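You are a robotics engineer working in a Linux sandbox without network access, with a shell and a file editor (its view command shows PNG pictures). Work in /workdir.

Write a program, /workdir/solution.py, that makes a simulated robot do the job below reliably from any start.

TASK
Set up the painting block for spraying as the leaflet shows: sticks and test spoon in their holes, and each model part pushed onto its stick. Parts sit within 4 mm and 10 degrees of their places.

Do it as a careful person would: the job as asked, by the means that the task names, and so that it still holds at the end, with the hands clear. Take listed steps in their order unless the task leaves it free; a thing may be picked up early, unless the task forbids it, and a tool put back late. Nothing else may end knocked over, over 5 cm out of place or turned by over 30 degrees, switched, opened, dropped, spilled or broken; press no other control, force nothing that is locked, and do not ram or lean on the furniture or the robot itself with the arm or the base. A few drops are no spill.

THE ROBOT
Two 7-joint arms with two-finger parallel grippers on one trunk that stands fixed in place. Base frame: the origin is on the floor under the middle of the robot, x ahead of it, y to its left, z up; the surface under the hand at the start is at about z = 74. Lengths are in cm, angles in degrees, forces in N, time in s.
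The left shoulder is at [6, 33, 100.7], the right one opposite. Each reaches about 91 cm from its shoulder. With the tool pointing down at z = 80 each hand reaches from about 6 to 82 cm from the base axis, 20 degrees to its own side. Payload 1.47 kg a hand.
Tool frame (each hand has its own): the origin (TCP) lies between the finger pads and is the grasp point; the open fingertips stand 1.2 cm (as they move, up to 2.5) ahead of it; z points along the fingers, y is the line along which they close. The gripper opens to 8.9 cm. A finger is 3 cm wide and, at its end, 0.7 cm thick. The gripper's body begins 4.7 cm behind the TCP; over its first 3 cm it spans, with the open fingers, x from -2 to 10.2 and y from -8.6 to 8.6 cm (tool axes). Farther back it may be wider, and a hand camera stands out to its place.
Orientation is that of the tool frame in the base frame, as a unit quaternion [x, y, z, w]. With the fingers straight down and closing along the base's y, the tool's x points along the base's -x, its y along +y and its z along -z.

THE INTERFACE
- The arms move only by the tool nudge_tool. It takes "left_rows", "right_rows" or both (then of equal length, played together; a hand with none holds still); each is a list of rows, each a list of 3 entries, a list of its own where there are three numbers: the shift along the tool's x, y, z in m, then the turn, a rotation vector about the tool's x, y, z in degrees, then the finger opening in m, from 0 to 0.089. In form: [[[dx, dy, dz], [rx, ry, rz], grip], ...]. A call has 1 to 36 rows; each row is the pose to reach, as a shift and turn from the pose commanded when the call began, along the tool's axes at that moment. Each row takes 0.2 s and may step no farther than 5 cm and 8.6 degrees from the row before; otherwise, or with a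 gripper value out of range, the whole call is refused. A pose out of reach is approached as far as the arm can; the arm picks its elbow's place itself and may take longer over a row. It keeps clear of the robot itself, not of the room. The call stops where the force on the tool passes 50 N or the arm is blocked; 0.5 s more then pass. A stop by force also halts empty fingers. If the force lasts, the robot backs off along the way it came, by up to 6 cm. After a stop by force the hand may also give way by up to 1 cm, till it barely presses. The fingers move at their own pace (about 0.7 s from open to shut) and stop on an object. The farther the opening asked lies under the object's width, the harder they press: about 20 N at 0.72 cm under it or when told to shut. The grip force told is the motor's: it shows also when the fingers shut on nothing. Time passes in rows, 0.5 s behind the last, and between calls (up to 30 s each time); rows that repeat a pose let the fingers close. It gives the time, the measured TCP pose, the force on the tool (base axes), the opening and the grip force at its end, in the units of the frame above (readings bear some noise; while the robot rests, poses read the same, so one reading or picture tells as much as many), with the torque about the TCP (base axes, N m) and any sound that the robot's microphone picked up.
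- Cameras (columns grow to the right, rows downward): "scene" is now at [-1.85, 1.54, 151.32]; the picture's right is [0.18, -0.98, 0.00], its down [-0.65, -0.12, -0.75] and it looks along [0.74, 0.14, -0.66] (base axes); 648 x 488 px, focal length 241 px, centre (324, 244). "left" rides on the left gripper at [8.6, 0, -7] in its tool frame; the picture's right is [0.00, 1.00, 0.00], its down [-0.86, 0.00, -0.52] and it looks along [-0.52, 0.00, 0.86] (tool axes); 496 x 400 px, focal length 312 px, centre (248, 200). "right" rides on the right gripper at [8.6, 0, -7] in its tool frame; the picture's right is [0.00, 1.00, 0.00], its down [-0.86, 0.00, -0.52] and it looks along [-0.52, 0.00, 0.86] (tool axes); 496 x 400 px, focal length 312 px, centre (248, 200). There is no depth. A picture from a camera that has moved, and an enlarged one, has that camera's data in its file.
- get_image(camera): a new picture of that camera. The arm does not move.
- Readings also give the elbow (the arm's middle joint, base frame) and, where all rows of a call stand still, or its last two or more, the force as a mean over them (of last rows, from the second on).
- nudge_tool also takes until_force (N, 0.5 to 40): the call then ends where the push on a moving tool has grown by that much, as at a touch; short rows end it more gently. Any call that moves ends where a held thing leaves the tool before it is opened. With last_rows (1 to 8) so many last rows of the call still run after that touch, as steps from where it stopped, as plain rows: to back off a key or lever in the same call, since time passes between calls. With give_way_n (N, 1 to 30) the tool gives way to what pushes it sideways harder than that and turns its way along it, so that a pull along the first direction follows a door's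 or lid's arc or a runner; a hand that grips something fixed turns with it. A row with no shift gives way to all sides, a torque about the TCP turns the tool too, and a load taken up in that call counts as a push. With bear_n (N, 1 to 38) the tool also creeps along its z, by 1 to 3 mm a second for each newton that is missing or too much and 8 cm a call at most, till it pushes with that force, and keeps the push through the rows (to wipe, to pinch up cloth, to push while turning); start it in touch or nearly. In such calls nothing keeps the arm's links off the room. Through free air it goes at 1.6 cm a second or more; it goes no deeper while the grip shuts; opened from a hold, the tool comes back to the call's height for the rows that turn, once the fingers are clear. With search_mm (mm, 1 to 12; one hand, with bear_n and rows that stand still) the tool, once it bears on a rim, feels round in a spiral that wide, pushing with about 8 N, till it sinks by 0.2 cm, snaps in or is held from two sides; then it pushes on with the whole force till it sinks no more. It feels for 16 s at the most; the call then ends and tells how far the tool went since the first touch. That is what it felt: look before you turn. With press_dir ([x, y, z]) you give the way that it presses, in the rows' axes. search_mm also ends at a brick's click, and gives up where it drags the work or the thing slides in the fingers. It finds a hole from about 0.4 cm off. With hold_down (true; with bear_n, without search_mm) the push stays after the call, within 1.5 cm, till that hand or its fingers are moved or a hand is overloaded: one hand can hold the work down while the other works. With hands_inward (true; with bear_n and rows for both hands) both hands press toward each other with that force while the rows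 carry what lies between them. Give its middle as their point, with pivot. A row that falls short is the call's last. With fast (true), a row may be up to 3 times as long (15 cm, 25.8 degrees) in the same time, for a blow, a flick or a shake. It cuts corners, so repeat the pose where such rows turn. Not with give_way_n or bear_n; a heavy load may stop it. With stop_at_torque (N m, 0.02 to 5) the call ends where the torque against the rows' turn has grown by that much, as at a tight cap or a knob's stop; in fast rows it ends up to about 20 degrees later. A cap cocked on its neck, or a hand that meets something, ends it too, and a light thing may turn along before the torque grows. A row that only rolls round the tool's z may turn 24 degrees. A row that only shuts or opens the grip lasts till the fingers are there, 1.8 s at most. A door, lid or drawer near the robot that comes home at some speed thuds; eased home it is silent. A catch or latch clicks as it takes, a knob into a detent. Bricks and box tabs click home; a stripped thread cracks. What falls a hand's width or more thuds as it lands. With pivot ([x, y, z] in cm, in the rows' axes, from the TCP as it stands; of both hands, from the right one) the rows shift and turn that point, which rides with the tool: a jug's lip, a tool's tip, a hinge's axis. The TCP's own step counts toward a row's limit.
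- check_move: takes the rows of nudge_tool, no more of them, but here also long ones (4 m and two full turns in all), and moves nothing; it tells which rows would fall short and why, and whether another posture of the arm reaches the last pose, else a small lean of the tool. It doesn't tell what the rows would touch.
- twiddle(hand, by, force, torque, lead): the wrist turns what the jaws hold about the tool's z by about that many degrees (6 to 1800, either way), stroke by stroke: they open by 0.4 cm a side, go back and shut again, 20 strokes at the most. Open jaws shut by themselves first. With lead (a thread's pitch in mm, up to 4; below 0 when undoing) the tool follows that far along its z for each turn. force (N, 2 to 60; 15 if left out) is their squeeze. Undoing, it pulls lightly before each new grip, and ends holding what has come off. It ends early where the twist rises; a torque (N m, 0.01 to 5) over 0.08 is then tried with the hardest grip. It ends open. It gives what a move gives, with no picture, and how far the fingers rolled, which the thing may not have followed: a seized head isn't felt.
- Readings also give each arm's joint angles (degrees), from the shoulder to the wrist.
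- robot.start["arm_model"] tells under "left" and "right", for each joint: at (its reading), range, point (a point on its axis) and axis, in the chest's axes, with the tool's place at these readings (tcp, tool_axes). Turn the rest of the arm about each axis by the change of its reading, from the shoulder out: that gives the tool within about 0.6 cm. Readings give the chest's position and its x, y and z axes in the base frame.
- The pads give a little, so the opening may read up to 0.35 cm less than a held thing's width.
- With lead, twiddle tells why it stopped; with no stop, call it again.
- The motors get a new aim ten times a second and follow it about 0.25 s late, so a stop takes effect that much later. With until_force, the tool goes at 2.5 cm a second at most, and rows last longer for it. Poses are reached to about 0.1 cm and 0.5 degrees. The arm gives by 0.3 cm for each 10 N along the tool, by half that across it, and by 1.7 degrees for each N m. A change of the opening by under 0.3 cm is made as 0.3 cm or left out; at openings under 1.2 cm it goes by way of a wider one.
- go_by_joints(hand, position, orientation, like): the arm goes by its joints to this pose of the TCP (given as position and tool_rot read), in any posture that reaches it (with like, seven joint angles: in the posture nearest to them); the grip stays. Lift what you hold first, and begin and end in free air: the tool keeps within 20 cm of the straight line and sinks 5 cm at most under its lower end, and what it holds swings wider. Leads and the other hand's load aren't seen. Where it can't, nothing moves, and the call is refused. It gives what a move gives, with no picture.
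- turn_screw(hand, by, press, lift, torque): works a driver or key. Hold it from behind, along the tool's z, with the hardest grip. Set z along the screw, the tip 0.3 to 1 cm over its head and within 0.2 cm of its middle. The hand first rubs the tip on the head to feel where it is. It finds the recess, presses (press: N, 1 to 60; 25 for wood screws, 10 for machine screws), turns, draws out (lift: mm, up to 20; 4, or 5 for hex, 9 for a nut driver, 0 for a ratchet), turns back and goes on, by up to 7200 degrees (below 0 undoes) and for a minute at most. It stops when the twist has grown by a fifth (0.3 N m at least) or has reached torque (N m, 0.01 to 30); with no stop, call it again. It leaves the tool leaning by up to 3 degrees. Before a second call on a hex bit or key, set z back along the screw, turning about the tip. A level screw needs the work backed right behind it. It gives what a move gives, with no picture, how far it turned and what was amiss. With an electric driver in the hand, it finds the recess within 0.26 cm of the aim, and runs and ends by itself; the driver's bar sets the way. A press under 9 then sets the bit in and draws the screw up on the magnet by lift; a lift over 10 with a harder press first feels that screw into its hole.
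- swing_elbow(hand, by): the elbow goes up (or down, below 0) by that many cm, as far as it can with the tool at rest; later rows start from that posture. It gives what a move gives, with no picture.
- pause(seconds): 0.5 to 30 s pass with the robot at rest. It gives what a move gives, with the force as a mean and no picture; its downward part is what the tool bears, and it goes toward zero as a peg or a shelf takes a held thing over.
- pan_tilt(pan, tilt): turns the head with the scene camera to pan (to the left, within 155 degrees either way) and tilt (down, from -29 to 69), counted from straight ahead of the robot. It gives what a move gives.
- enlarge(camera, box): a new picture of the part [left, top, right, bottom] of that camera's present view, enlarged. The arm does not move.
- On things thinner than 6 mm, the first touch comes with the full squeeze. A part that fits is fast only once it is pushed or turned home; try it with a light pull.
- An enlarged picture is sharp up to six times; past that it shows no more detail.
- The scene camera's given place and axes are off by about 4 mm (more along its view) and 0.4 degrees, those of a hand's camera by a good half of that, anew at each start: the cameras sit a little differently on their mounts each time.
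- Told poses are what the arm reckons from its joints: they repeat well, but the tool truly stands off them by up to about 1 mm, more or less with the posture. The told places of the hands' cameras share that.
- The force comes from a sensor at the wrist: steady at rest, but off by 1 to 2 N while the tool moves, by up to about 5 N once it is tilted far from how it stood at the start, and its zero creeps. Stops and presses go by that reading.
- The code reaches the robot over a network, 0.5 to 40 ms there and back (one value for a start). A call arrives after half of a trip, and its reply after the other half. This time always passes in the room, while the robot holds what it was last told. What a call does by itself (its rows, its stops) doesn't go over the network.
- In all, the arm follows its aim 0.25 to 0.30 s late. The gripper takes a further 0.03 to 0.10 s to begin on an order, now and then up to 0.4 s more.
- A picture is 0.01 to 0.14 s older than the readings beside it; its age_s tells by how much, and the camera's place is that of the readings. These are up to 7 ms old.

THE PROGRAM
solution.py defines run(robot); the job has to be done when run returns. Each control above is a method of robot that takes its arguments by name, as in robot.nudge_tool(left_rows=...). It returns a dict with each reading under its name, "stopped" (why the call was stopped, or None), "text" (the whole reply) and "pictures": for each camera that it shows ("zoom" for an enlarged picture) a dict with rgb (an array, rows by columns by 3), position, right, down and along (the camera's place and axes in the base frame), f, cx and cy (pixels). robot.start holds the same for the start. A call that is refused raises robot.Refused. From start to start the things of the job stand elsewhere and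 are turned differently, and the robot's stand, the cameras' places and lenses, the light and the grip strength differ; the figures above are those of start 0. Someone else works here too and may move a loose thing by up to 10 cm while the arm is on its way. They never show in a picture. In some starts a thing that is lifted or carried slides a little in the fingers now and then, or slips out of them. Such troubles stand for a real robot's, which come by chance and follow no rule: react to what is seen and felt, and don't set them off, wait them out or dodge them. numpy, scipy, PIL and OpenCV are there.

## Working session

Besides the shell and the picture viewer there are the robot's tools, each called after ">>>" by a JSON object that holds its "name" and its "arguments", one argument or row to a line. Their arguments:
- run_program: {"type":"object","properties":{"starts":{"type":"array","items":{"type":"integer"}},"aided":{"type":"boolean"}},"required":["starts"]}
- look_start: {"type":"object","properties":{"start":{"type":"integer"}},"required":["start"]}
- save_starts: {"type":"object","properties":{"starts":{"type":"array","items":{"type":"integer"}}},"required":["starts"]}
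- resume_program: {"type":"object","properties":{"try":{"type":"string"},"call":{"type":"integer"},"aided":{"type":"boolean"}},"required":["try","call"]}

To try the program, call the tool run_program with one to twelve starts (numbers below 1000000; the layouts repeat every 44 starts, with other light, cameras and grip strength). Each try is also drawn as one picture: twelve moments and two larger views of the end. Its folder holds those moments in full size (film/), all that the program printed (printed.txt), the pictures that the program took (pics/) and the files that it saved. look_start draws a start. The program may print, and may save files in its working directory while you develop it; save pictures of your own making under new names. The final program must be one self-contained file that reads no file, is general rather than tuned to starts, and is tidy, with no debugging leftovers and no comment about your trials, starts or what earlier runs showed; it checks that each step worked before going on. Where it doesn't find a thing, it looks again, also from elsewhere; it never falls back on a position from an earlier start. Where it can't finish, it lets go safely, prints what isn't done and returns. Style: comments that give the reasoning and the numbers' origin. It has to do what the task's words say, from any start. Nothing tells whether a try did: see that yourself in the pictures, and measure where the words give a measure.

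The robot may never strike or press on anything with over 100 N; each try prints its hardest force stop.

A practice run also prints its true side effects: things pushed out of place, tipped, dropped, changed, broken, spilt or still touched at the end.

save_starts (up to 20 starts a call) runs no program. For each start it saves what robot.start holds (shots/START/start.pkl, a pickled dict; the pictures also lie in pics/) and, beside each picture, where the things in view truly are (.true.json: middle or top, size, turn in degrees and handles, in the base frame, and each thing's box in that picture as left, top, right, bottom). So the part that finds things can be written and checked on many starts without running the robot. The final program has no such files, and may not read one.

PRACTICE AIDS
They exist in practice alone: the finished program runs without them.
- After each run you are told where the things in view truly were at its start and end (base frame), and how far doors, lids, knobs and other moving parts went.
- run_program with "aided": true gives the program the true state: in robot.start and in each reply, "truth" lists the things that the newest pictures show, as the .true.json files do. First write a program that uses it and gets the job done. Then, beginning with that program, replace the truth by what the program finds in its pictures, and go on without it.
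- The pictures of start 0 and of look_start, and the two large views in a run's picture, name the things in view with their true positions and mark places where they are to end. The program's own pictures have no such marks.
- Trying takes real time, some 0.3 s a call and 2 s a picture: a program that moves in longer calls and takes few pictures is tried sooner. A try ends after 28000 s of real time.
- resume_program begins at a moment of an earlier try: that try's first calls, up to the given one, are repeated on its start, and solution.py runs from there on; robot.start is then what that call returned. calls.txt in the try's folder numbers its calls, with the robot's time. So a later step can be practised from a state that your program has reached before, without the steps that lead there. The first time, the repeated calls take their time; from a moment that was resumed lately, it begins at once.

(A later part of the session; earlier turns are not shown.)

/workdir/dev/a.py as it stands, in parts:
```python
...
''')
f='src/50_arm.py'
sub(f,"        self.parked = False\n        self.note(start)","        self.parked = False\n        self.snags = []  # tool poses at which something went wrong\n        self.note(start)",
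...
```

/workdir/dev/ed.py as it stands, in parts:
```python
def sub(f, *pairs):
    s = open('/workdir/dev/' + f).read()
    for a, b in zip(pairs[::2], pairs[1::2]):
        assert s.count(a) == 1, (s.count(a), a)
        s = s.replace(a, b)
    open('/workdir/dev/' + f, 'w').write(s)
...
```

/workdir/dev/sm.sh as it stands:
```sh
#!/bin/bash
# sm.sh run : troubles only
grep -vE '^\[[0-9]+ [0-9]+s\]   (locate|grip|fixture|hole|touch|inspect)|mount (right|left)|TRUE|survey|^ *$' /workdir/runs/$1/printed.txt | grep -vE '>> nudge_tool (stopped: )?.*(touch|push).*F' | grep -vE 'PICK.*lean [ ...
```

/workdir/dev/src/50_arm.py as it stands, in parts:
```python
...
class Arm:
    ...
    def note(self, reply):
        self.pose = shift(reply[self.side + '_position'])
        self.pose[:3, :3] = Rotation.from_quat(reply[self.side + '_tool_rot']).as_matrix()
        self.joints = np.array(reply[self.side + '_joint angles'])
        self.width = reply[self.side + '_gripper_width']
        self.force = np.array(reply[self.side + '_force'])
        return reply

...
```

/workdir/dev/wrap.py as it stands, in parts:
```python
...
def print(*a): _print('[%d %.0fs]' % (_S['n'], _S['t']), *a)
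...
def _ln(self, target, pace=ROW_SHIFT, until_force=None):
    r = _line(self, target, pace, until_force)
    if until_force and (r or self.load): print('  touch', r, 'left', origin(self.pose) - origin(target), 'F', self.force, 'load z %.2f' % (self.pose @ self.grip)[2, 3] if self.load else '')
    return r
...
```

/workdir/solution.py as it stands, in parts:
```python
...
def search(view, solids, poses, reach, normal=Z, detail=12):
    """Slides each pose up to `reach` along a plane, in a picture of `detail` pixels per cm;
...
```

>>> {"name": "run_program", "arguments": {
  "starts": [11,1,12,17],
  "aided": true
}}

```text
start 11: the program ran to its end; ended at 1037 s after 588 calls; force stops 0; side effects: none; picture: runs/025_start11/film.png
truly, at the start (base frame, cm): painting block middle [73.2, 17.8, 75.8], turned -25.0 degrees; short painting stick middle [68.1, 42.1, 78.8], turned -100.0 degrees; model wheel middle [54.9, 24.1, 74.7], turned 110.0 degrees; short painting stick middle [67.4, 37.9, 78.9], turned -100.0 degrees; model spinner middle [84.9, -7.4, 75.4], turned -83.0 degrees; short painting stick middle [66.6, 33.7, 78.9], turned -100.0 degrees; model wheel middle [73.0, -4.0, 74.7], turned -127.0 degrees; short painting stick middle [72.4, 41.4, 78.9], turned -100.0 degrees; model spinner middle [73.7, -10.3, 75.4], turned -173.0 degrees; tall painting stick middle [70.8, 32.9, 80.8], turned -100.0 degrees; primed drop tank middle [83.2, 0.1, 75.1], turned -136.0 degrees; tall painting stick middle [76.6, 40.6, 80.8], turned -100.0 degrees; round cowling middle [61.8, -15.7, 75.1], turned -54.0 degrees; tall painting stick middle [75.8, 36.3, 80.8], turned -100.0 degrees; primed drop tank middle [56.5, -7.0, 75.1],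 turned -60.0 degrees; tall painting stick middle [75.0, 32.1, 80.8], turned -100.0 degrees
truly, at the end (base frame, cm): painting block middle [73.2, 17.8, 75.8], turned -25.0 degrees; model wheel middle [62.7, 19.3, 82.8], turned 47.0 degrees; short painting stick middle [73.3, 14.4, 79.0], turned 46.0 degrees; model spinner middle [78.7, 11.8, 83.2], turned -20.0 degrees; model wheel middle [73.2, 14.4, 82.8], turned -33.0 degrees; short painting stick middle [78.7, 11.9, 79.0], turned 29.0 degrees; model spinner middle [68.0, 16.8, 83.2], turned -62.0 degrees; tall painting stick middle [81.1, 17.5, 81.0], turned -13.0 degrees; primed drop tank middle [75.7, 19.8, 86.9], turned 65.0 degrees; tall painting stick middle [65.4, 24.6, 81.0], turned 106.0 degrees; round cowling middle [81.1, 17.5, 86.9], turned -2.0 degrees; tall painting stick middle [70.7, 22.2, 81.0], turned -127.0 degrees; primed drop tank middle [65.4, 24.5, 86.9], turned 65.0 degrees; tall painting stick middle [75.8, 19.8, 81.0], turned -115.0 degrees; round cowling middle [70.8, 22.1, 86.9], turned 171.0 degrees; test spoon middle [83.5, 13.1, 80.5], turned -24.0 degrees
                                                                                                                                                                                                                                                                                                                                                                                                                                                                                                                                                                                                                                                                                                                                                                                                                                                                                                                                                                                                                                                                                                                                                                                                                                                                               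                                                                                                                                                                                                                                                                                                                                                                                                                                                                                                                                                                                                                                                                                                                                                                                                                                                                                                                                                                                                                                                                                                                                                                                                                                                                               
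real 1759 cpu 264 calls 588 pics 185

start 1: the program ran to its end; ended at 992 s after 586 calls; force stops 0; side effects: none; picture: runs/025_start1/film.png
truly, at the start (base frame, cm): painting block middle [63.6, 11.0, 75.8], turned -167.0 degrees; short painting stick middle [44.8, 40.6, 78.8], turned -81.0 degrees; model wheel middle [51.0, 24.2, 74.7], turned 49.0 degrees; short painting stick middle [45.4, 36.4, 78.9], turned -81.0 degrees; model spinner middle [45.6, 6.0, 75.4], turned -84.0 degrees; short painting stick middle [46.1, 32.2, 78.9], turned -81.0 degrees; model wheel middle [45.4, -12.4, 74.7], turned -25.0 degrees; short painting stick middle [49.0, 41.3, 78.9], turned -81.0 degrees; model spinner middle [51.7, -1.4, 75.4], turned 141.0 degrees; tall painting stick middle [50.3, 32.7, 80.8], turned -81.0 degrees; primed drop tank middle [81.0, -13.1, 75.1], turned -95.0 degrees; tall painting stick middle [53.3, 41.8, 80.8], turned -81.0 degrees; round cowling middle [70.6, -4.2, 75.1], turned 52.0 degrees; tall painting stick middle [53.9, 37.6, 80.8], turned -81.0 degrees; primed drop tank middle [71.8, -12.3, 75.1], turned -41.0 degrees; tall painting stick middle [54.5, 33.3, 80.8], turned -81.0 degrees
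truly, at the end (base frame, cm): painting block middle [63.6, 11.0, 75.8], turned -167.0 degrees; short painting stick middle [55.6, 12.3, 79.0], turned 113.0 degrees; model wheel middle [72.7, 16.3, 82.8], turned 85.0 degrees; short painting stick middle [67.0, 14.9, 79.0], turned -95.0 degrees; model spinner middle [55.5, 12.3, 83.2], turned 149.0 degrees; short painting stick middle [72.7, 16.2, 79.0], turned 138.0 degrees; model wheel middle [61.2, 13.4, 82.8], turned 28.0 degrees; short painting stick middle [61.3, 13.5, 79.0], turned 54.0 degrees; model spinner middle [66.9, 14.9, 83.2], turned 7.0 degrees; tall painting stick middle [57.0, 6.4, 81.0], turned -167.0 degrees; primed drop tank middle [62.6, 8.0, 86.9], turned -77.0 degrees; tall painting stick middle [74.0, 10.5, 81.0], turned 150.0 degrees; round cowling middle [56.9, 6.4, 86.9], turned 59.0 degrees; tall painting stick middle [68.3, 9.1, 81.0], turned -166.0 degrees; primed drop tank middle [74.0, 10.6, 86.9], turned -77.0 degrees; tall painting stick middle [62.6, 7.9, 81.0], turned -61.0 degrees
                                                                                                                                                                                                                                                                                                                                                                                                                                                                                                                                                                                                                                                                                                                                                                                                                                                                                                                                                                                                                                                                                                                                                                                                                                                                                                                                                              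                                                                                                                                                                                                                                                                                                                                                                                                                                                                                                                                                                                                                                                                                                                                                                                                                                                                                                                                                                                                                                                                                                                                                                                                
real 1725 cpu 266 calls 586 pics 190

start 12: the program ran to its end; ended at 1052 s after 584 calls; force stops 0; side effects: none; picture: runs/025_start12/film.png
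truly, at the start (base frame, cm): painting block middle [55.3, 11.6, 75.8], turned 66.0 degrees; short painting stick middle [54.4, 37.6, 78.8], turned -89.0 degrees; model wheel middle [76.3, -12.7, 74.7], turned -20.0 degrees; short painting stick middle [54.5, 33.3, 78.9], turned -89.0 degrees; model spinner middle [46.3, -10.2, 75.4], turned -94.0 degrees; short painting stick middle [54.6, 29.0, 78.9], turned -89.0 degrees; model wheel middle [41.5, 5.6, 74.7], turned -95.0 degrees; short painting stick middle [58.7, 37.7, 78.9], turned -89.0 degrees; model spinner middle [71.9, -3.3, 75.4], turned -105.0 degrees; tall painting stick middle [58.8, 29.0, 80.8], turned -89.0 degrees; primed drop tank middle [54.1, -9.6, 75.1], turned 69.0 degrees; tall painting stick middle [62.9, 37.7, 80.8], turned -89.0 degrees; round cowling middle [49.1, -20.5, 75.1], turned 167.0 degrees; tall painting stick middle [63.0, 33.4, 80.8], turned -89.0 degrees; primed drop tank middle [66.4, -12.0, 75.1], turned 23.0 degrees; tall painting stick middle [63.1, 29.1, 80.8], turned -89.0 degrees
truly, at the end (base frame, cm): painting block middle [55.3, 11.6, 75.8], turned 66.0 degrees; short painting stick middle [61.0, 17.2, 79.0], turned 160.0 degrees; model wheel middle [58.6, 12.0, 82.8], turned -68.0 degrees; short painting stick middle [58.7, 12.0, 79.0], turned -51.0 degrees; model spinner middle [56.4, 6.6, 83.2], turned -36.0 degrees; short painting stick middle [56.4, 6.6, 79.0], turned 160.0 degrees; model wheel middle [53.8, 1.2, 82.8], turned 69.0 degrees; short painting stick middle [53.9, 1.2, 79.0], turned -72.0 degrees; model spinner middle [61.0, 17.3, 83.2], turned 97.0 degrees; tall painting stick middle [53.3, 14.2, 81.0], turned 67.0 degrees; primed drop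 tank middle [48.8, 3.7, 86.9], turned 157.0 degrees; tall painting stick middle [55.5, 19.7, 81.0], turned 176.0 degrees; round cowling middle [51.0, 8.8, 86.9], turned 142.0 degrees; tall painting stick middle [48.7, 3.7, 81.0], turned 63.0 degrees; primed drop tank middle [53.3, 14.1, 86.9], turned 156.0 degrees; tall painting stick middle [50.9, 8.9, 81.0], turned 175.0 degrees
                                                                                                                                                                                                                                                                                                                                                                                                                                                                                                                                                                                                                                                                                                                                                                                                                                                                                                                                                                                                                                                                                                                                                                                                                                                                                                                                                                                                                                                                                                                                                                                                                                                                                                                                                                                                                                                                                                                                                                                                                                                                                               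                                                                                                                                                                                                                                                                                                                                                                                                                                                               
real 1772 cpu 266 calls 584 pics 186

start 17: the program ran to its end; ended at 974 s after 557 calls; force stops 0; side effects: none; picture: runs/025_start17/film.png
truly, at the start (base frame, cm): painting block middle [53.9, 24.0, 75.8], turned 18.0 degrees; short painting stick middle [55.8, 47.2, 78.8], turned -92.0 degrees; model wheel middle [40.8, 0.6, 74.7], turned 139.0 degrees; short painting stick middle [55.7, 43.0, 78.9], turned -92.0 degrees; model spinner middle [57.2, -1.0, 75.4], turned 116.0 degrees; short painting stick middle [55.5, 38.7, 78.9], turned -92.0 degrees; model wheel middle [38.9, -8.9, 74.7], turned 28.0 degrees; short painting stick middle [60.1, 47.1, 78.9], turned -92.0 degrees; model spinner middle [52.8, -7.8, 75.4], turned -6.0 degrees; tall painting stick middle [59.8, 38.4, 80.8], turned -92.0 degrees; primed drop tank middle [64.6, -1.1, 75.1], turned -68.0 degrees; tall painting stick middle [64.3, 46.9, 80.8], turned -92.0 degrees; round cowling middle [49.3, 3.0, 75.1], turned -125.0 degrees; tall painting stick middle [64.2, 42.6, 80.8], turned -92.0 degrees; primed drop tank middle [54.8, 10.9, 75.1], turned -15.0 degrees; round cowling middle [68.4, -10.5, 75.1], turned 13.0 degrees
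truly, at the end (base frame, cm): painting block middle [53.9, 24.0, 75.8], turned 18.0 degrees; model wheel middle [56.4, 21.7, 82.8], turned -140.0 degrees; short painting stick middle [56.4, 21.7, 79.0], turned 108.0 degrees; model spinner middle [61.9, 23.5, 83.2], turned -173.0 degrees; model wheel middle [45.3, 17.8, 82.8], turned -100.0 degrees; short painting stick middle [61.9, 23.5, 79.0], turned 120.0 degrees; model spinner middle [50.9, 20.0, 83.2], turned -106.0 degrees; tall painting stick middle [54.5, 27.3, 81.0], turned 43.0 degrees; primed drop tank middle [54.5, 27.3, 86.9], turned 109.0 degrees; tall painting stick middle [60.0, 29.2, 81.0], turned 180.0 degrees; round cowling middle [48.7, 25.4, 86.9], turned 15.0 degrees; tall painting stick middle [43.4, 23.5, 81.0], turned 62.0 degrees; primed drop tank middle [43.3, 23.4, 86.9], turned 109.0 degrees; tall painting stick middle [48.8, 25.5, 81.0], turned 179.0 degrees; round cowling middle [60.1, 29.1, 86.9], turned -73.0 degrees; test spoon middle [64.4, 27.6, 80.5], turned 18.0 degrees
                                                                                                                                                                                                                                                                                                                                                                                                                                                                                                                                                                                                                                                                                                                                                                                                                                                                                                                                                                                                                                                                                                                                                                                                                                                                                                                                                                        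                                                                                                                                                                                                                                                                                                                                                                                                                                                                                                                                                                                                                                                                                                                                                                                                                                                                                                                                                                                                                                                                                                                                                                                      
real 1688 cpu 253 calls 557 pics 183
```

```bash
cd /workdir/dev; for r in 025_start11 025_start1 025_start12 025_start17; do echo "== $r"; ./sm.sh $r 170 | tail -12; grep -A12 "FORCED" ../runs/$r/printed.txt | grep "FORCED\|touch" | sed 's/  */ /g; s/left.*load//' | tr '\n' '|'; echo; grep inspect ../runs/$r/printed.txt | tail -9 | sed 's/.*miss//' | tr '\n' ' '; echo; done; grep -A16 "FORCED RIM test" ../runs/025_start11/printed.txt | sed 's/  */ /g' | cut -c1-130
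```

```text
== 025_start11
[38 106s] FORCED RIM tall stick
[177 308s] FORCED RIM cowling
[206 349s] PICK drop tank [83.06 0.05 74. ] lean 0 right cost 13.7 tilt -40 w 2.3 -> ('TABLE', ([56.7, 7. , 74. ]), 0) cpu 87
[276 463s] PICK test spoon [71.6 37.14 74.59] lean 0 left cost 16.8 tilt -26 w 0.6 -> ('block', 'test spoon 1') cpu 107
[285 482s] FORCED RIM test spoon
[324 558s] FORCED RIM short stick
[552 970s] PICK cowling [70.56 22.59 85.77] lean 1 left cost 0.0 tilt -0 w 3.8 -> ('TABLE', ([70.56, 22.59, 85.77]), 1) cpu 252
[565 993s] PICK cowling [81.23 17.05 85.77] lean 2 left cost 1.8 tilt -24 w 3.8 -> ('TABLE', ([81.23, 17.05, 85.77]), 2) cpu 254
[588 1037s] Everything is in its place.
real 1759 cpu 264 calls 588 pics 185
[38 106s] FORCED RIM tall stick|[49 122s] touch False  z 78.27|[50 124s] touch True  z 77.56|[62 140s] touch False  z 78.21|[177 308s] FORCED RIM cowling|[187 320s] touch False  z 87.93|[188 323s] touch True  z 87.22|[285 482s] FORCED RIM test spoon|[294 494s] touch False  z 78.23|[295 496s] touch True  z 77.54|[307 512s] touch False  z 78.26|[324 558s] FORCED RIM short stick|[335 577s] touch False  z 78.34|[336 580s] touch True  z 77.59|[348 599s] touch False  z 78.32|
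 0.69  0.59  0.72  0.40  0.43  0.42  0.31  0.44  0.39 
== 025_start1
[39 104s] FORCED RIM tall stick
[176 296s] FORCED RIM cowling
[206 336s] PICK drop tank [ 80.75 -13.03 74. ] lean 0 right cost 18.6 tilt -15 w 2.3 -> ('block', 'drop tank 2') cpu 89
[268 436s] FORCED RIM test spoon
[307 504s] FORCED RIM short stick
[539 887s] PICK drop tank [62.86 8.05 85.72] lean 5 left cost 7.0 tilt 1 w 7.7 -> ('TABLE', ([62.86, 8.05, 85.72]), 5) cpu 243
[561 932s] PICK drop tank [62.45 7.95 85.75] lean 5 left cost 3.7 tilt -15 w 2.3 -> ('TABLE', ([62.45, 7.95, 85.75]), 5) cpu 255
[586 992s] Everything is in its place.
real 1725 cpu 266 calls 586 pics 190
[39 104s] FORCED RIM tall stick|[48 116s] touch False  z 78.14|[49 118s] touch True  z 77.60|[61 132s] touch False  z 78.18|[176 296s] FORCED RIM cowling|[187 310s] touch False  z 87.94|[188 312s] touch True  z 87.17|[268 436s] FORCED RIM test spoon|[278 448s] touch False  z 78.29|[279 450s] touch True  z 77.62|[291 465s] touch False  z 78.32|[307 504s] FORCED RIM short stick|[317 520s] touch False  z 78.25|[318 522s] touch True  z 77.53|[330 541s] touch False  z 78.30|
 0.72  0.42  0.69  0.16  0.21  0.24  0.21  0.55  0.20 
== 025_start12
[42 108s] FORCED RIM tall stick
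[182 318s] FORCED RIM cowling
[277 470s] FORCED RIM test spoon
[317 548s] FORCED RIM short stick
[428 747s] Trouble: the wheel is not where it should be.
[432 754s] SEEK wheel
[443 785s] EXAMINE wheel [ 82.34 -14.71 74.73] -> [ 82.14 -14.91 74.68] up [0. 0. 1.] ['0.74', '0.79', '0.75'] err [-0.06 0.09 -0.1 ] tilt 0.0/0
[559 986s] PICK cowling [50.96 9.41 85.77] lean 1 left cost 0.0 tilt -1 w 3.8 -> ('TABLE', ([50.96, 9.41, 85.77]), 1) cpu 252
[584 1052s] Everything is in its place.
real 1772 cpu 266 calls 584 pics 186
[42 108s] FORCED RIM tall stick|[53 126s] touch False  z 78.32|[54 128s] touch True  z 77.58|[66 142s] touch False  z 78.30|[182 318s] FORCED RIM cowling|[192 329s] touch False  z 87.97|[193 331s] touch True  z 87.20|[277 470s] FORCED RIM test spoon|[288 488s] touch False  z 78.33|[289 491s] touch True  z 77.57|[301 507s] touch False  z 78.29|[317 548s] FORCED RIM short stick|[326 561s] touch False  z 78.32|[327 563s] touch True  z 77.59|[339 581s] touch False  z 78.36|
 0.66  0.42  0.57  0.66  0.29  0.47  0.21  0.48  0.16 
== 025_start17
[37 102s] FORCED RIM tall stick
[177 320s] FORCED RIM cowling
[278 467s] FORCED RIM test spoon
[316 540s] FORCED RIM short stick
[534 915s] PICK cowling [59.61 29.39 85.69] lean 1 left cost 0.2 tilt -1 w 3.8 -> ('TABLE', ([59.61, 29.39, 85.69]), 1) cpu 239
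[557 974s] Everything is in its place.
real 1688 cpu 253 calls 557 pics 183
[37 102s] FORCED RIM tall stick|[47 118s] touch False  z 78.29|[48 120s] touch True  z 77.57|[60 134s] touch False  z 78.26|[177 320s] FORCED RIM cowling|[187 334s] touch False  z 87.94|[188 336s] touch True  z 87.17|[278 467s] FORCED RIM test spoon|[287 479s] touch False  z 78.26|[288 482s] touch True  z 77.58|[300 498s] touch False  z 78.30|[316 540s] FORCED RIM short stick|[326 557s] touch False  z 78.24|[327 559s] touch True  z 77.52|[339 577s] touch False  z 78.32|
 0.72  0.62  0.40  0.47  0.39  0.37  0.57  0.28  0.08 
[285 482s] FORCED RIM test spoon
[288 487s] fixture 0.69 block [73.19 17.77 74. ] -25.07 true [73.2, 17.8] -25.0
[289 487s] grip 0.66 w 0.59 d [-0. 0.05 -0. ] [-0.27 -0.03 -0.08] 
[292 491s] hole 0.80 [73.15 17.75 74. ]
[293 491s] grip 0.55 w 0.59 d [-0.01 0.06 -0. ] [-0.05 -0.09 -0.03] 
[294 494s] touch False left [-0.03 0.05 -0.07] F [-0.1 -0.1 -0.6] load z 78.23
[295 496s] touch True left [0.01 0.08 3.54] F [ 0.1 -0.4 0.5] load z 77.54
[299 502s] grip 0.80 w 0.59 d [-0. -0.01 -0. ] [ 0.25 -0.05 0.07] 
[301 505s] fixture 0.65 block [73.14 17.73 74. ] -25.03 true [73.2, 17.8] -25.0
[302 505s] grip 0.80 w 0.59 d [0.01 0.01 0. ] [-0.1 0.05 -0.03] 
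[305 509s] hole 0.77 [73.18 17.75 74. ]
[306 509s] grip 0.64 w 0.59 d [ 0.01 -0.01 0. ] [0.09 0.03 0.05] 
[307 512s] touch False left [ 0.03 0.01 -0.05] F [ 0.1 -0.1 -0.5] load z 78.26
[308 518s] touch True left [0.03 0.02 0.82] F [0.6 0. 0.3] load z 74.82
[309 519s] touch False left [ 0. -0.06 0. ] F [ 0.8 0.5 -0.3] load z 74.82
[314 524s] locate test spoon True 0.56 off [0.08 0.05 0. ] 0.6 miss 0.23
[314 524s] PICK short stick [68.17 42. 74.59] lean 0 left cost 1.5 tilt 5 w 0.6 -> ('block', 'short stick 1') cpu 138
```

```bash
cd /workdir/dev; python3 - <<'E'
from ed import *
sub('src/50_arm.py',"        self.force = np.array(reply[self.side + '_force'])\n","")
sub('wrap.py',"'F', self.force, ","")
E
./build.sh; ls ../runs/025_start11; cat > lint.py <<'E'
import ast,re,collections
s=open('/workdir/solution.py').read(); t=ast.parse(s)
print('lines',s.count('\n'),'long',[i+1 for i,l in enumerate(s.split('\n')) if len(l)>120])
words=collections.Counter(n.id if isinstance(n,ast.Name) else n.attr for n in ast.walk(t) if isinstance(n,(ast.Name,ast.Attribute)) and isinstance(n.ctx,ast.Load))
for n in ast.walk(t):
    if isinstance(n,(ast.FunctionDef,ast.ClassDef)) and not words[n.name] and not n.name.startswith('__'): print('unused def',n.name)
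    if isinstance(n,ast.Name) and isinstance(n.ctx,ast.Store) and not words[n.id] and n.id!='_': print('unused',n.id,n.lineno)
    if isinstance(n,ast.Attribute) and isinstance(n.ctx,ast.Store) and not words[n.attr]: print('unused attr',n.attr,n.lineno)
    if isinstance(n,(ast.Import,ast.ImportFrom)):
        for a in n.names:
            if not words[a.asname or a.name]: print('unused import',a.name)
    if isinstance(n,ast.FunctionDef):
        loads={x.id for x in ast.walk(n) if isinstance(x,ast.Name) and isinstance(x.ctx,ast.Load)}
        for a in [x.arg for x in n.args.args]+[x.id for x in ast.walk(n) if isinstance(x,ast.Name) and isinstance(x.ctx,ast.Store)]:
            if a not in loads and a not in('_','self'): print('unused local',n.name,a)
import builtins
stores={n.id for n in ast.walk(t) if isinstance(n,ast.Name) and isinstance(n.ctx,ast.Store)}|{n.arg for n in ast.walk(t) if isinstance(n,ast.arg)}|{n.name for n in ast.walk(t) if isinstance(n,(ast.FunctionDef,ast.ClassDef,ast.ExceptHandler))}|{a.asname or a.name for n in ast.walk(t) if isinstance(n,(ast.Import,ast.ImportFrom)) for a in n.names}
print('undefined',{n.id for n in ast.walk(t) if isinstance(n,ast.Name)}-stores-set(dir(builtins)))
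print([l for l in s.split('\n') if re.search(r'open\(|trial|debug|TODO|start \d|truth',l)])
E
python3 lint.py; sed -n 1,45p ../solution.py; (OMP_NUM_THREADS=1 timeout 540 python3 t34.py 42 66 101 102 > /tmp/r1.txt 2>&1 & OMP_NUM_THREADS=1 timeout 540 python3 t34.py 103 104 105 106 > /tmp/r2.txt 2>&1; wait); cat /tmp/r1.txt /tmp/r2.txt | cut -c1-420
```

```text
calls.txt
film
film.png
log.pkl
pics
printed.txt
solution.py
lines 2077 long []
undefined set()
[]
"""Sets up the painting block for spraying, in the order of its leaflet.

Things are found by fitting the outlines of simple solid models to the pictures:
roughly with the head camera, finely with the camera of the hand that works.
Lengths are in cm, angles in degrees, forces in N; a pose is a 4 x 4 matrix.
"""
import copy
import functools
import itertools
from collections import Counter, namedtuple

import cv2
import numpy as np
from scipy.spatial import ConvexHull
from scipy.spatial.transform import Rotation

TABLE = 74.0  # height of the work surface, from the robot's description
X, Y, Z = np.eye(3)


# --------------------------------------------------------------------- poses

def shift(by):
    by = np.asarray(by, float)
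    pose = np.zeros(by.shape[:-1] + (4, 4)) + np.eye(4)
    pose[..., :3, 3] = by
    return pose


def turn(axis, degrees=1.0):
    vector = np.asarray(degrees, float)[..., None] * axis
    pose = shift(0 * vector)
    matrices = Rotation.from_rotvec(vector.reshape(-1, 3), degrees=True).as_matrix()
    pose[..., :3, :3] = matrices.reshape(vector.shape + (3,))
    return pose


def motion(values):
    """The pose for a shift and a rotation vector, given as six numbers."""
    return shift(values[:3]) @ turn(values[3:6])


def upright(x, y, z, yaw=0.0):
    return shift([x, y, z]) @ turn(Z, yaw)

42 blk [74. 13.] 168 dr1:12l-32h3 sh1:23l-56h3^0.8 RELAY-dr@0:9l-32h3 RELAY-sp@0:9r-10 RELAY-wh@0:6r-20 RELAY-sp@0:8r-32 | dr1:9l-32h3 | t142 
66 blk [73. 11.] 83 RELAY-wh@0:2l-32 sh1:10l-20h1^0.8 sh2:6l-15h2^0.8 sh3:7l-15h1^0.8 RELAY-sp@0:10r-32 | t167 
101 blk [72.  9.] 145 RELAY-dr@0:5r-40 sh1:9l-32h1^1.5 sh2:8l-26h2^1.5 sp1:9l-20^0.8 | | t158 
102 blk [61. 17.] 14 | t54 
103 blk [59.  3.] 58 | t52 
104 blk [64. 22.] 0 RELAY-co@0:10r-48 | t64 
105 blk [73. 18.] -85 | t58 
106 blk [72.  2.] 69 RELAY-co@0:13r-48 dr2:10r-20h3 RELAY-te2:26l-0 te1:20l32h7 sh2:6r-15h2^0.8 sh3:10l-15h1^0.8 sh4:7l-20h2^0.8 RELAY-wh@0:13r-32 | t221 
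```

>>> {"name": "run_program", "arguments": {
  "starts": [20,21,22,23,24,25,26,27]
}}

```text
start 20: the program ran to its end; ended at 1074 s after 599 calls; force stops 0; side effects: none; picture: runs/026_start20/film.png
truly, at the start (base frame, cm): painting block middle [66.9, 12.6, 75.8], turned -88.0 degrees; short painting stick middle [44.5, 35.0, 78.8], turned -91.0 degrees; model wheel middle [68.0, -14.5, 74.7], turned -173.0 degrees; short painting stick middle [44.4, 30.8, 78.9], turned -91.0 degrees; model spinner middle [55.9, -14.1, 75.4], turned 176.0 degrees; short painting stick middle [44.3, 26.5, 78.9], turned -91.0 degrees; model wheel middle [55.7, -4.0, 74.7], turned 102.0 degrees; short painting stick middle [48.8, 34.9, 78.9], turned -91.0 degrees; model spinner middle [42.9, -14.7, 75.4], turned -93.0 degrees; tall painting stick middle [48.6, 26.3, 80.8], turned -91.0 degrees; primed drop tank middle [44.3, 13.7, 75.1], turned 68.0 degrees; tall painting stick middle [53.1, 34.7, 80.8], turned -91.0 degrees; round cowling middle [45.5, 2.4, 75.1], turned 124.0 degrees; tall painting stick middle [53.0, 30.4, 80.8], turned -91.0 degrees; primed drop tank middle [68.6, -7.0, 75.1], turned 72.0 degrees; tall painting stick middle [52.9, 26.1, 80.8], turned -91.0 degrees
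truly, at the end (base frame, cm): painting block middle [66.9, 12.6, 75.8], turned -88.0 degrees; short painting stick middle [64.0, 10.8, 79.0], turned -11.0 degrees; model wheel middle [64.0, 10.7, 82.8], turned -102.0 degrees; short painting stick middle [63.7, 16.7, 79.0], turned 2.0 degrees; model spinner middle [64.0, 5.0, 83.2], turned -102.0 degrees; short painting stick middle [63.4, 22.4, 79.0], turned -162.0 degrees; model wheel middle [63.4, 22.4, 82.8], turned -122.0 degrees; short painting stick middle [64.1, 5.0, 79.0], turned -165.0 degrees; model spinner middle [63.6, 16.8, 83.2], turned 66.0 degrees; tall painting stick middle [69.8, 11.1, 81.0], turned 139.0 degrees; primed drop tank middle [69.5, 22.9, 86.9], turned 2.0 degrees; tall painting stick middle [70.1, 5.4, 81.0], turned -101.0 degrees; round cowling middle [70.0, 5.4, 86.9], turned 177.0 degrees; tall painting stick middle [69.5, 22.8, 81.0], turned -88.0 degrees; primed drop tank middle [69.7, 11.1, 86.9], turned 2.0 degrees; tall painting stick middle [69.6, 17.0, 81.0], turned 20.0 degrees
Trouble: the wheel is not where it should be.
Everything is in its place.

start 21: the program ran to its end; ended at 1025 s after 599 calls; force stops 0; side effects: none; picture: runs/026_start21/film.png
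truly, at the start (base frame, cm): painting block middle [64.1, 5.0, 75.8], turned -84.0 degrees; short painting stick middle [56.3, 30.9, 78.8], turned -93.0 degrees; model wheel middle [74.3, -18.6, 74.7], turned 1.0 degrees; short painting stick middle [56.0, 26.7, 78.9], turned -93.0 degrees; model spinner middle [66.8, -20.9, 75.4], turned 119.0 degrees; short painting stick middle [55.8, 22.4, 78.9], turned -93.0 degrees; model wheel middle [49.5, 19.9, 74.7], turned 149.0 degrees; short painting stick middle [60.6, 30.7, 78.9], turned -93.0 degrees; model spinner middle [47.0, -19.0, 75.4], turned -33.0 degrees; tall painting stick middle [60.0, 22.0, 80.8], turned -93.0 degrees; primed drop tank middle [58.1, -15.2, 75.1], turned -160.0 degrees; tall painting stick middle [64.8, 30.4, 80.8], turned -93.0 degrees; round cowling middle [51.9, -4.3, 75.1], turned 145.0 degrees; tall painting stick middle [64.6, 26.1, 80.8], turned -93.0 degrees; primed drop tank middle [51.9, 6.2, 75.1], turned 98.0 degrees; tall painting stick middle [64.3, 21.8, 80.8], turned -93.0 degrees
truly, at the end (base frame, cm): painting block middle [64.1, 5.0, 75.8], turned -84.0 degrees; short painting stick middle [61.3, 3.0, 79.0], turned -35.0 degrees; model wheel middle [61.1, 3.0, 82.8], turned 57.0 degrees; short painting stick middle [60.6, 8.8, 79.0], turned 6.0 degrees; model spinner middle [61.8, -2.8, 83.2], turned 153.0 degrees; short painting stick middle [60.0, 14.6, 79.0], turned -125.0 degrees; model wheel middle [60.0, 14.6, 82.8], turned 164.0 degrees; short painting stick middle [61.9, -2.7, 79.0], turned -162.0 degrees; model spinner middle [60.5, 8.8, 83.2], turned 130.0 degrees; tall painting stick middle [67.1, 3.7, 81.0], turned -96.0 degrees; primed drop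 tank middle [65.7, 15.4, 86.9], turned 7.0 degrees; tall painting stick middle [68.0, -2.1, 81.0], turned 122.0 degrees; round cowling middle [68.0, -2.1, 86.9], turned -65.0 degrees; tall painting stick middle [65.8, 15.3, 81.0], turned 52.0 degrees; primed drop tank middle [67.1, 3.8, 86.9], turned 6.0 degrees; tall painting stick middle [66.7, 9.4, 81.0], turned 166.0 degrees
Everything is in its place.

start 22: the program ran to its end; ended at 944 s after 524 calls; force stops 0; side effects: none; picture: runs/026_start22/film.png
truly, at the start (base frame, cm): painting block middle [63.8, 11.0, 75.8], turned -90.0 degrees; short painting stick middle [50.4, 37.2, 78.8], turned -95.0 degrees; model wheel middle [48.0, 10.3, 74.7], turned 104.0 degrees; short painting stick middle [50.0, 32.9, 78.9], turned -95.0 degrees; model spinner middle [75.4, -14.2, 75.4], turned -39.0 degrees; short painting stick middle [49.7, 28.7, 78.9], turned -95.0 degrees; model wheel middle [53.8, 8.6, 74.7], turned -1.0 degrees; short painting stick middle [54.7, 36.9, 78.9], turned -95.0 degrees; model spinner middle [46.2, -15.9, 75.4], turned -75.0 degrees; tall painting stick middle [53.9, 28.2, 80.8], turned -95.0 degrees; primed drop tank middle [74.5, 8.2, 75.1], turned -98.0 degrees; tall painting stick middle [58.9, 36.4, 80.8], turned -95.0 degrees; round cowling middle [53.6, -9.9, 75.1], turned -80.0 degrees; tall painting stick middle [58.6, 32.1, 80.8], turned -95.0 degrees; primed drop tank middle [69.1, -5.3, 75.1], turned 4.0 degrees; tall painting stick middle [58.2, 27.8, 80.8], turned -95.0 degrees
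truly, at the end (base frame, cm): painting block middle [63.8, 11.0, 75.8], turned -90.0 degrees; short painting stick middle [60.7, 9.4, 79.0], turned -42.0 degrees; model wheel middle [60.9, 21.1, 82.8], turned 143.0 degrees; short painting stick middle [60.7, 15.3, 79.0], turned -11.0 degrees; model spinner middle [60.7, 3.7, 83.2], turned -17.0 degrees; short painting stick middle [60.8, 21.1, 79.0], turned -177.0 degrees; model wheel middle [60.7, 9.2, 82.8], turned 150.0 degrees; short painting stick middle [60.7, 3.7, 79.0], turned -168.0 degrees; model spinner middle [60.7, 15.3, 83.2], turned 77.0 degrees; tall painting stick middle [66.7, 9.3, 81.0], turned 49.0 degrees; primed drop tank middle [66.6, 21.1, 86.9], turned 0.0 degrees; tall painting stick middle [66.9, 3.5, 81.0], turned 160.0 degrees; round cowling middle [67.0, 3.5, 86.9], turned 45.0 degrees; tall painting stick middle [66.7, 21.1, 81.0], turned -93.0 degrees; primed drop tank middle [66.6, 9.2, 86.9], turned 0.0 degrees; tall painting stick middle [66.7, 15.3, 81.0], turned 19.0 degrees
Everything is in its place.

start 23: the program ran to its end; ended at 923 s after 498 calls; force stops 0; side effects: none; picture: runs/026_start23/film.png
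truly, at the start (base frame, cm): painting block middle [67.6, 6.9, 75.8], turned -92.0 degrees; short painting stick middle [63.8, 33.0, 78.8], turned -92.0 degrees; model wheel middle [54.0, 0.9, 74.7], turned -153.0 degrees; short painting stick middle [63.6, 28.7, 78.9], turned -92.0 degrees; model spinner middle [54.9, 7.0, 75.4], turned -115.0 degrees; short painting stick middle [63.5, 24.5, 78.9], turned -92.0 degrees; model wheel middle [52.5, -14.9, 74.7], turned -19.0 degrees; short painting stick middle [68.1, 32.9, 78.9], turned -92.0 degrees; model spinner middle [67.0, -25.2, 75.4], turned 117.0 degrees; tall painting stick middle [67.7, 24.2, 80.8], turned -92.0 degrees; primed drop tank middle [77.4, 5.8, 75.1], turned -90.0 degrees; tall painting stick middle [72.3, 32.6, 80.8], turned -92.0 degrees; round cowling middle [62.9, -15.3, 75.1], turned -160.0 degrees; tall painting stick middle [72.2, 28.3, 80.8], turned -92.0 degrees; primed drop tank middle [88.0, -21.2, 75.1], turned -85.0 degrees; tall painting stick middle [72.0, 24.0, 80.8], turned -92.0 degrees
truly, at the end (base frame, cm): painting block middle [67.6, 6.9, 75.8], turned -92.0 degrees; short painting stick middle [65.0, 17.1, 79.0], turned -44.0 degrees; model wheel middle [64.9, 17.1, 82.8], turned -24.0 degrees; short painting stick middle [64.6, 5.4, 79.0], turned 178.0 degrees; model spinner middle [64.6, 11.3, 83.2], turned 9.0 degrees; short painting stick middle [64.7, 11.3, 79.0], turned 8.0 degrees; model wheel middle [64.6, 5.4, 82.8], turned 133.0 degrees; short painting stick middle [64.3, -0.4, 79.0], turned -174.0 degrees; model spinner middle [64.3, -0.5, 83.2], turned 23.0 degrees; tall painting stick middle [70.2, -0.7, 81.0], turned -31.0 degrees; primed drop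 tank middle [70.8, 16.8, 86.9], turned -2.0 degrees; tall painting stick middle [70.4, 5.1, 81.0], turned 114.0 degrees; round cowling middle [70.8, 11.1, 86.9], turned 170.0 degrees; tall painting stick middle [70.9, 16.8, 81.0], turned -95.0 degrees; primed drop tank middle [70.3, 5.0, 86.9], turned -3.0 degrees; tall painting stick middle [70.8, 11.0, 81.0], turned -152.0 degrees
Everything is in its place.

start 24: the program ran to its end; ended at 882 s after 520 calls; force stops 0; side effects: none; picture: runs/026_start24/film.png
truly, at the start (base frame, cm): painting block middle [56.3, 19.7, 75.8], turned -167.0 degrees; short painting stick middle [54.9, 42.3, 78.8], turned -95.0 degrees; model wheel middle [62.3, -7.1, 74.7], turned -152.0 degrees; short painting stick middle [54.5, 38.1, 78.9], turned -95.0 degrees; model spinner middle [50.6, -17.1, 75.4], turned -7.0 degrees; short painting stick middle [54.1, 33.8, 78.9], turned -95.0 degrees; model wheel middle [46.9, 5.6, 74.7], turned -50.0 degrees; short painting stick middle [59.1, 42.0, 78.9], turned -95.0 degrees; model spinner middle [76.9, -11.5, 75.4], turned 83.0 degrees; tall painting stick middle [58.4, 33.4, 80.8], turned -95.0 degrees; primed drop tank middle [60.2, 3.3, 75.1], turned 18.0 degrees; tall painting stick middle [63.4, 41.6, 80.8], turned -95.0 degrees; round cowling middle [84.1, -9.9, 75.1], turned -119.0 degrees; tall painting stick middle [63.0, 37.3, 80.8], turned -95.0 degrees; primed drop tank middle [70.1, 2.7, 75.1], turned 31.0 degrees; tall painting stick middle [62.6, 33.0, 80.8], turned -95.0 degrees
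truly, at the end (base frame, cm): painting block middle [56.3, 19.7, 75.8], turned -167.0 degrees; short painting stick middle [54.0, 22.3, 79.0], turned -121.0 degrees; model wheel middle [54.0, 22.4, 82.8], turned -90.0 degrees; short painting stick middle [59.7, 23.6, 79.0], turned -78.0 degrees; model spinner middle [59.6, 23.6, 83.2], turned 7.0 degrees; short painting stick middle [65.4, 25.0, 79.0], turned 121.0 degrees; model wheel middle [65.4, 25.1, 82.8], turned 173.0 degrees; short painting stick middle [48.5, 20.9, 79.0], turned 114.0 degrees; model spinner middle [48.5, 20.8, 83.2], turned 167.0 degrees; tall painting stick middle [55.4, 16.5, 81.0], turned -167.0 degrees; primed drop tank middle [66.7, 19.3, 86.9], turned -77.0 degrees; tall painting stick middle [49.7, 15.1, 81.0], turned -58.0 degrees; round cowling middle [49.7, 15.1, 86.9], turned -139.0 degrees; tall painting stick middle [66.7, 19.2, 81.0], turned -167.0 degrees; primed drop tank middle [55.3, 16.6, 86.9], turned -77.0 degrees; tall painting stick middle [61.1, 17.7, 81.0], turned -58.0 degrees
Everything is in its place.

start 25: the program ran to its end; ended at 1017 s after 573 calls; force stops 0; side effects: none; picture: runs/026_start25/film.png
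truly, at the start (base frame, cm): painting block middle [66.9, 0.5, 75.8], turned -79.0 degrees; short painting stick middle [45.7, 21.7, 78.8], turned -95.0 degrees; model wheel middle [47.0, -3.5, 74.7], turned -180.0 degrees; short painting stick middle [45.4, 17.5, 78.9], turned -95.0 degrees; model spinner middle [54.3, -9.5, 75.4], turned -165.0 degrees; short painting stick middle [45.0, 13.2, 78.9], turned -95.0 degrees; model wheel middle [51.0, 5.6, 74.7], turned 28.0 degrees; short painting stick middle [50.0, 21.4, 78.9], turned -95.0 degrees; model spinner middle [54.5, -29.0, 75.4], turned 121.0 degrees; tall painting stick middle [49.3, 12.8, 80.8], turned -95.0 degrees; primed drop tank middle [60.0, -18.8, 75.1], turned 122.0 degrees; tall painting stick middle [54.2, 21.0, 80.8], turned -95.0 degrees; round cowling middle [47.1, -19.3, 75.1], turned -25.0 degrees; tall painting stick middle [53.9, 16.7, 80.8], turned -95.0 degrees; primed drop tank middle [45.4, -29.7, 75.1], turned -152.0 degrees; tall painting stick middle [53.5, 12.4, 80.8], turned -95.0 degrees
truly, at the end (base frame, cm): painting block middle [66.9, 0.5, 75.8], turned -79.0 degrees; short painting stick middle [65.2, -7.3, 79.0], turned -156.0 degrees; model wheel middle [64.1, -1.7, 82.8], turned -99.0 degrees; short painting stick middle [64.2, -1.7, 79.0], turned -175.0 degrees; model spinner middle [65.1, -7.4, 83.2], turned -74.0 degrees; short painting stick middle [62.0, 9.8, 79.0], turned -168.0 degrees; model wheel middle [61.9, 9.9, 82.8], turned -35.0 degrees; short painting stick middle [63.1, 4.0, 79.0], turned -70.0 degrees; model spinner middle [63.1, 3.9, 83.2], turned 62.0 degrees; tall painting stick middle [71.1, -6.1, 81.0], turned -30.0 degrees; primed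 drop tank middle [67.8, 10.8, 86.9], turned 11.0 degrees; tall painting stick middle [70.0, -0.6, 81.0], turned -19.0 degrees; round cowling middle [69.1, 5.4, 86.9], turned 67.0 degrees; tall painting stick middle [67.8, 10.8, 81.0], turned 50.0 degrees; primed drop tank middle [70.0, -0.7, 86.9], turned 11.0 degrees; tall painting stick middle [69.1, 5.3, 81.0], turned -149.0 degrees
Everything is in its place.

start 26: the program ran to its end; ended at 947 s after 527 calls; force stops 0; side effects: none; picture: runs/026_start26/film.png
truly, at the start (base frame, cm): painting block middle [66.7, 5.0, 75.8], turned -83.0 degrees; short painting stick middle [53.8, 31.8, 78.8], turned -92.0 degrees; model wheel middle [44.0, -7.2, 74.7], turned 44.0 degrees; short painting stick middle [53.7, 27.6, 78.9], turned -92.0 degrees; model spinner middle [55.1, 3.9, 75.4], turned 139.0 degrees; short painting stick middle [53.6, 23.3, 78.9], turned -92.0 degrees; model wheel middle [50.5, -7.5, 74.7], turned 83.0 degrees; short painting stick middle [58.1, 31.7, 78.9], turned -92.0 degrees; model spinner middle [55.5, -8.0, 75.4], turned -87.0 degrees; tall painting stick middle [57.8, 23.0, 80.8], turned -92.0 degrees; primed drop tank middle [48.2, -20.2, 75.1], turned -82.0 degrees; tall painting stick middle [62.4, 31.5, 80.8], turned -92.0 degrees; round cowling middle [52.9, 9.5, 75.1], turned 93.0 degrees; tall painting stick middle [62.2, 27.2, 80.8], turned -92.0 degrees; primed drop tank middle [64.1, -22.1, 75.1], turned 46.0 degrees; tall painting stick middle [62.1, 22.9, 80.8], turned -92.0 degrees
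truly, at the end (base frame, cm): painting block middle [66.7, 5.0, 75.8], turned -83.0 degrees; short painting stick middle [63.9, 3.0, 79.0], turned -35.0 degrees; model wheel middle [63.8, 3.1, 82.8], turned -152.0 degrees; short painting stick middle [63.1, 8.8, 79.0], turned 7.0 degrees; model spinner middle [64.5, -2.6, 83.2], turned -180.0 degrees; short painting stick middle [62.3, 14.5, 79.0], turned -127.0 degrees; model wheel middle [62.3, 14.5, 82.8], turned 110.0 degrees; short painting stick middle [64.6, -2.7, 79.0], turned -162.0 degrees; model spinner middle [63.0, 8.9, 83.2], turned 63.0 degrees; tall painting stick middle [70.5, -1.9, 81.0], turned -42.0 degrees; primed drop tank middle [68.1, 15.4, 86.9], turned 8.0 degrees; tall painting stick middle [69.7, 3.8, 81.0], turned -102.0 degrees; round cowling middle [69.0, 9.7, 86.9], turned 98.0 degrees; tall painting stick middle [68.2, 15.3, 81.0], turned 53.0 degrees; primed drop tank middle [69.7, 3.9, 86.9], turned 7.0 degrees; tall painting stick middle [69.1, 9.6, 81.0], turned 176.0 degrees
Everything is in its place.

start 27: the program ran to its end; ended at 1090 s after 577 calls; force stops 0; side effects: none; picture: runs/026_start27/film.png
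truly, at the start (base frame, cm): painting block middle [53.3, 19.0, 75.8], turned -91.0 degrees; short painting stick middle [36.8, 45.6, 78.8], turned -95.0 degrees; model wheel middle [39.5, 18.2, 74.7], turned 8.0 degrees; short painting stick middle [36.4, 41.3, 78.9], turned -95.0 degrees; model spinner middle [63.3, 18.2, 75.4], turned 36.0 degrees; short painting stick middle [36.0, 37.1, 78.9], turned -95.0 degrees; model wheel middle [36.5, 0.4, 74.7], turned 25.0 degrees; short painting stick middle [41.1, 45.2, 78.9], turned -95.0 degrees; model spinner middle [75.8, 1.3, 75.4], turned 161.0 degrees; tall painting stick middle [40.2, 36.6, 80.8], turned -95.0 degrees; primed drop tank middle [41.0, 8.7, 75.1], turned 102.0 degrees; tall painting stick middle [45.3, 44.7, 80.8], turned -95.0 degrees; round cowling middle [56.3, -3.5, 75.1], turned 151.0 degrees; tall painting stick middle [44.9, 40.5, 80.8], turned -95.0 degrees; primed drop tank middle [49.6, -7.8, 75.1], turned -108.0 degrees; tall painting stick middle [44.5, 36.2, 80.8], turned -95.0 degrees
truly, at the end (base frame, cm): painting block middle [53.3, 19.0, 75.8], turned -91.0 degrees; short painting stick middle [50.2, 17.5, 79.0], turned -19.0 degrees; model wheel middle [50.2, 17.5, 82.8], turned 66.0 degrees; short painting stick middle [50.2, 11.5, 79.0], turned 109.0 degrees; model spinner middle [50.5, 23.3, 83.2], turned 59.0 degrees; short painting stick middle [50.4, 23.3, 79.0], turned -178.0 degrees; model wheel middle [50.4, 29.1, 82.8], turned -34.0 degrees; short painting stick middle [50.4, 29.1, 79.0], turned 164.0 degrees; model spinner middle [50.2, 11.4, 83.2], turned 72.0 degrees; tall painting stick middle [56.3, 11.5, 81.0], turned -95.0 degrees; primed drop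 tank middle [56.2, 17.1, 86.9], turned -1.0 degrees; tall painting stick middle [56.2, 17.2, 81.0], turned 16.0 degrees; round cowling middle [56.5, 11.5, 86.9], turned -50.0 degrees; tall painting stick middle [56.4, 29.0, 81.0], turned -92.0 degrees; primed drop tank middle [56.4, 29.0, 86.9], turned -2.0 degrees; tall painting stick middle [56.5, 23.2, 81.0], turned 18.0 degrees
Everything is in its place.
```

```bash
cd /workdir; ls runs | tail -15; ls runs/026_start20; ls runs/026_start20/film; ls runs/026_start20/pics | tail -20; cat runs/026_start20/printed.txt; wc -l solution.py
```

```text
024_start11
024_start6
024_start7
025_start1
025_start11
025_start12
025_start17
026_start20
026_start21
026_start22
026_start23
026_start24
026_start25
026_start26
026_start27
calls.txt
film
film.png
pics
printed.txt
solution.py
00_0s.png
01_37s.png
02_65s.png
03_129s.png
04_190s.png
05_271s.png
06_342s.png
07_493s.png
08_684s.png
09_847s.png
10_939s.png
11_1074s.png
620_left.json
620_left.png
622_left.json
622_left.png
625_left.json
625_left.png
627_left.json
627_left.png
628_zoom.json
628_zoom.png
631_zoom.json
631_zoom.png
639_zoom.json
639_zoom.png
641_left.json
641_left.png
643_left.json
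643_left.png
646_left.json
646_left.png
Trouble: the wheel is not where it should be.
Everything is in its place.
2077 solution.py
```

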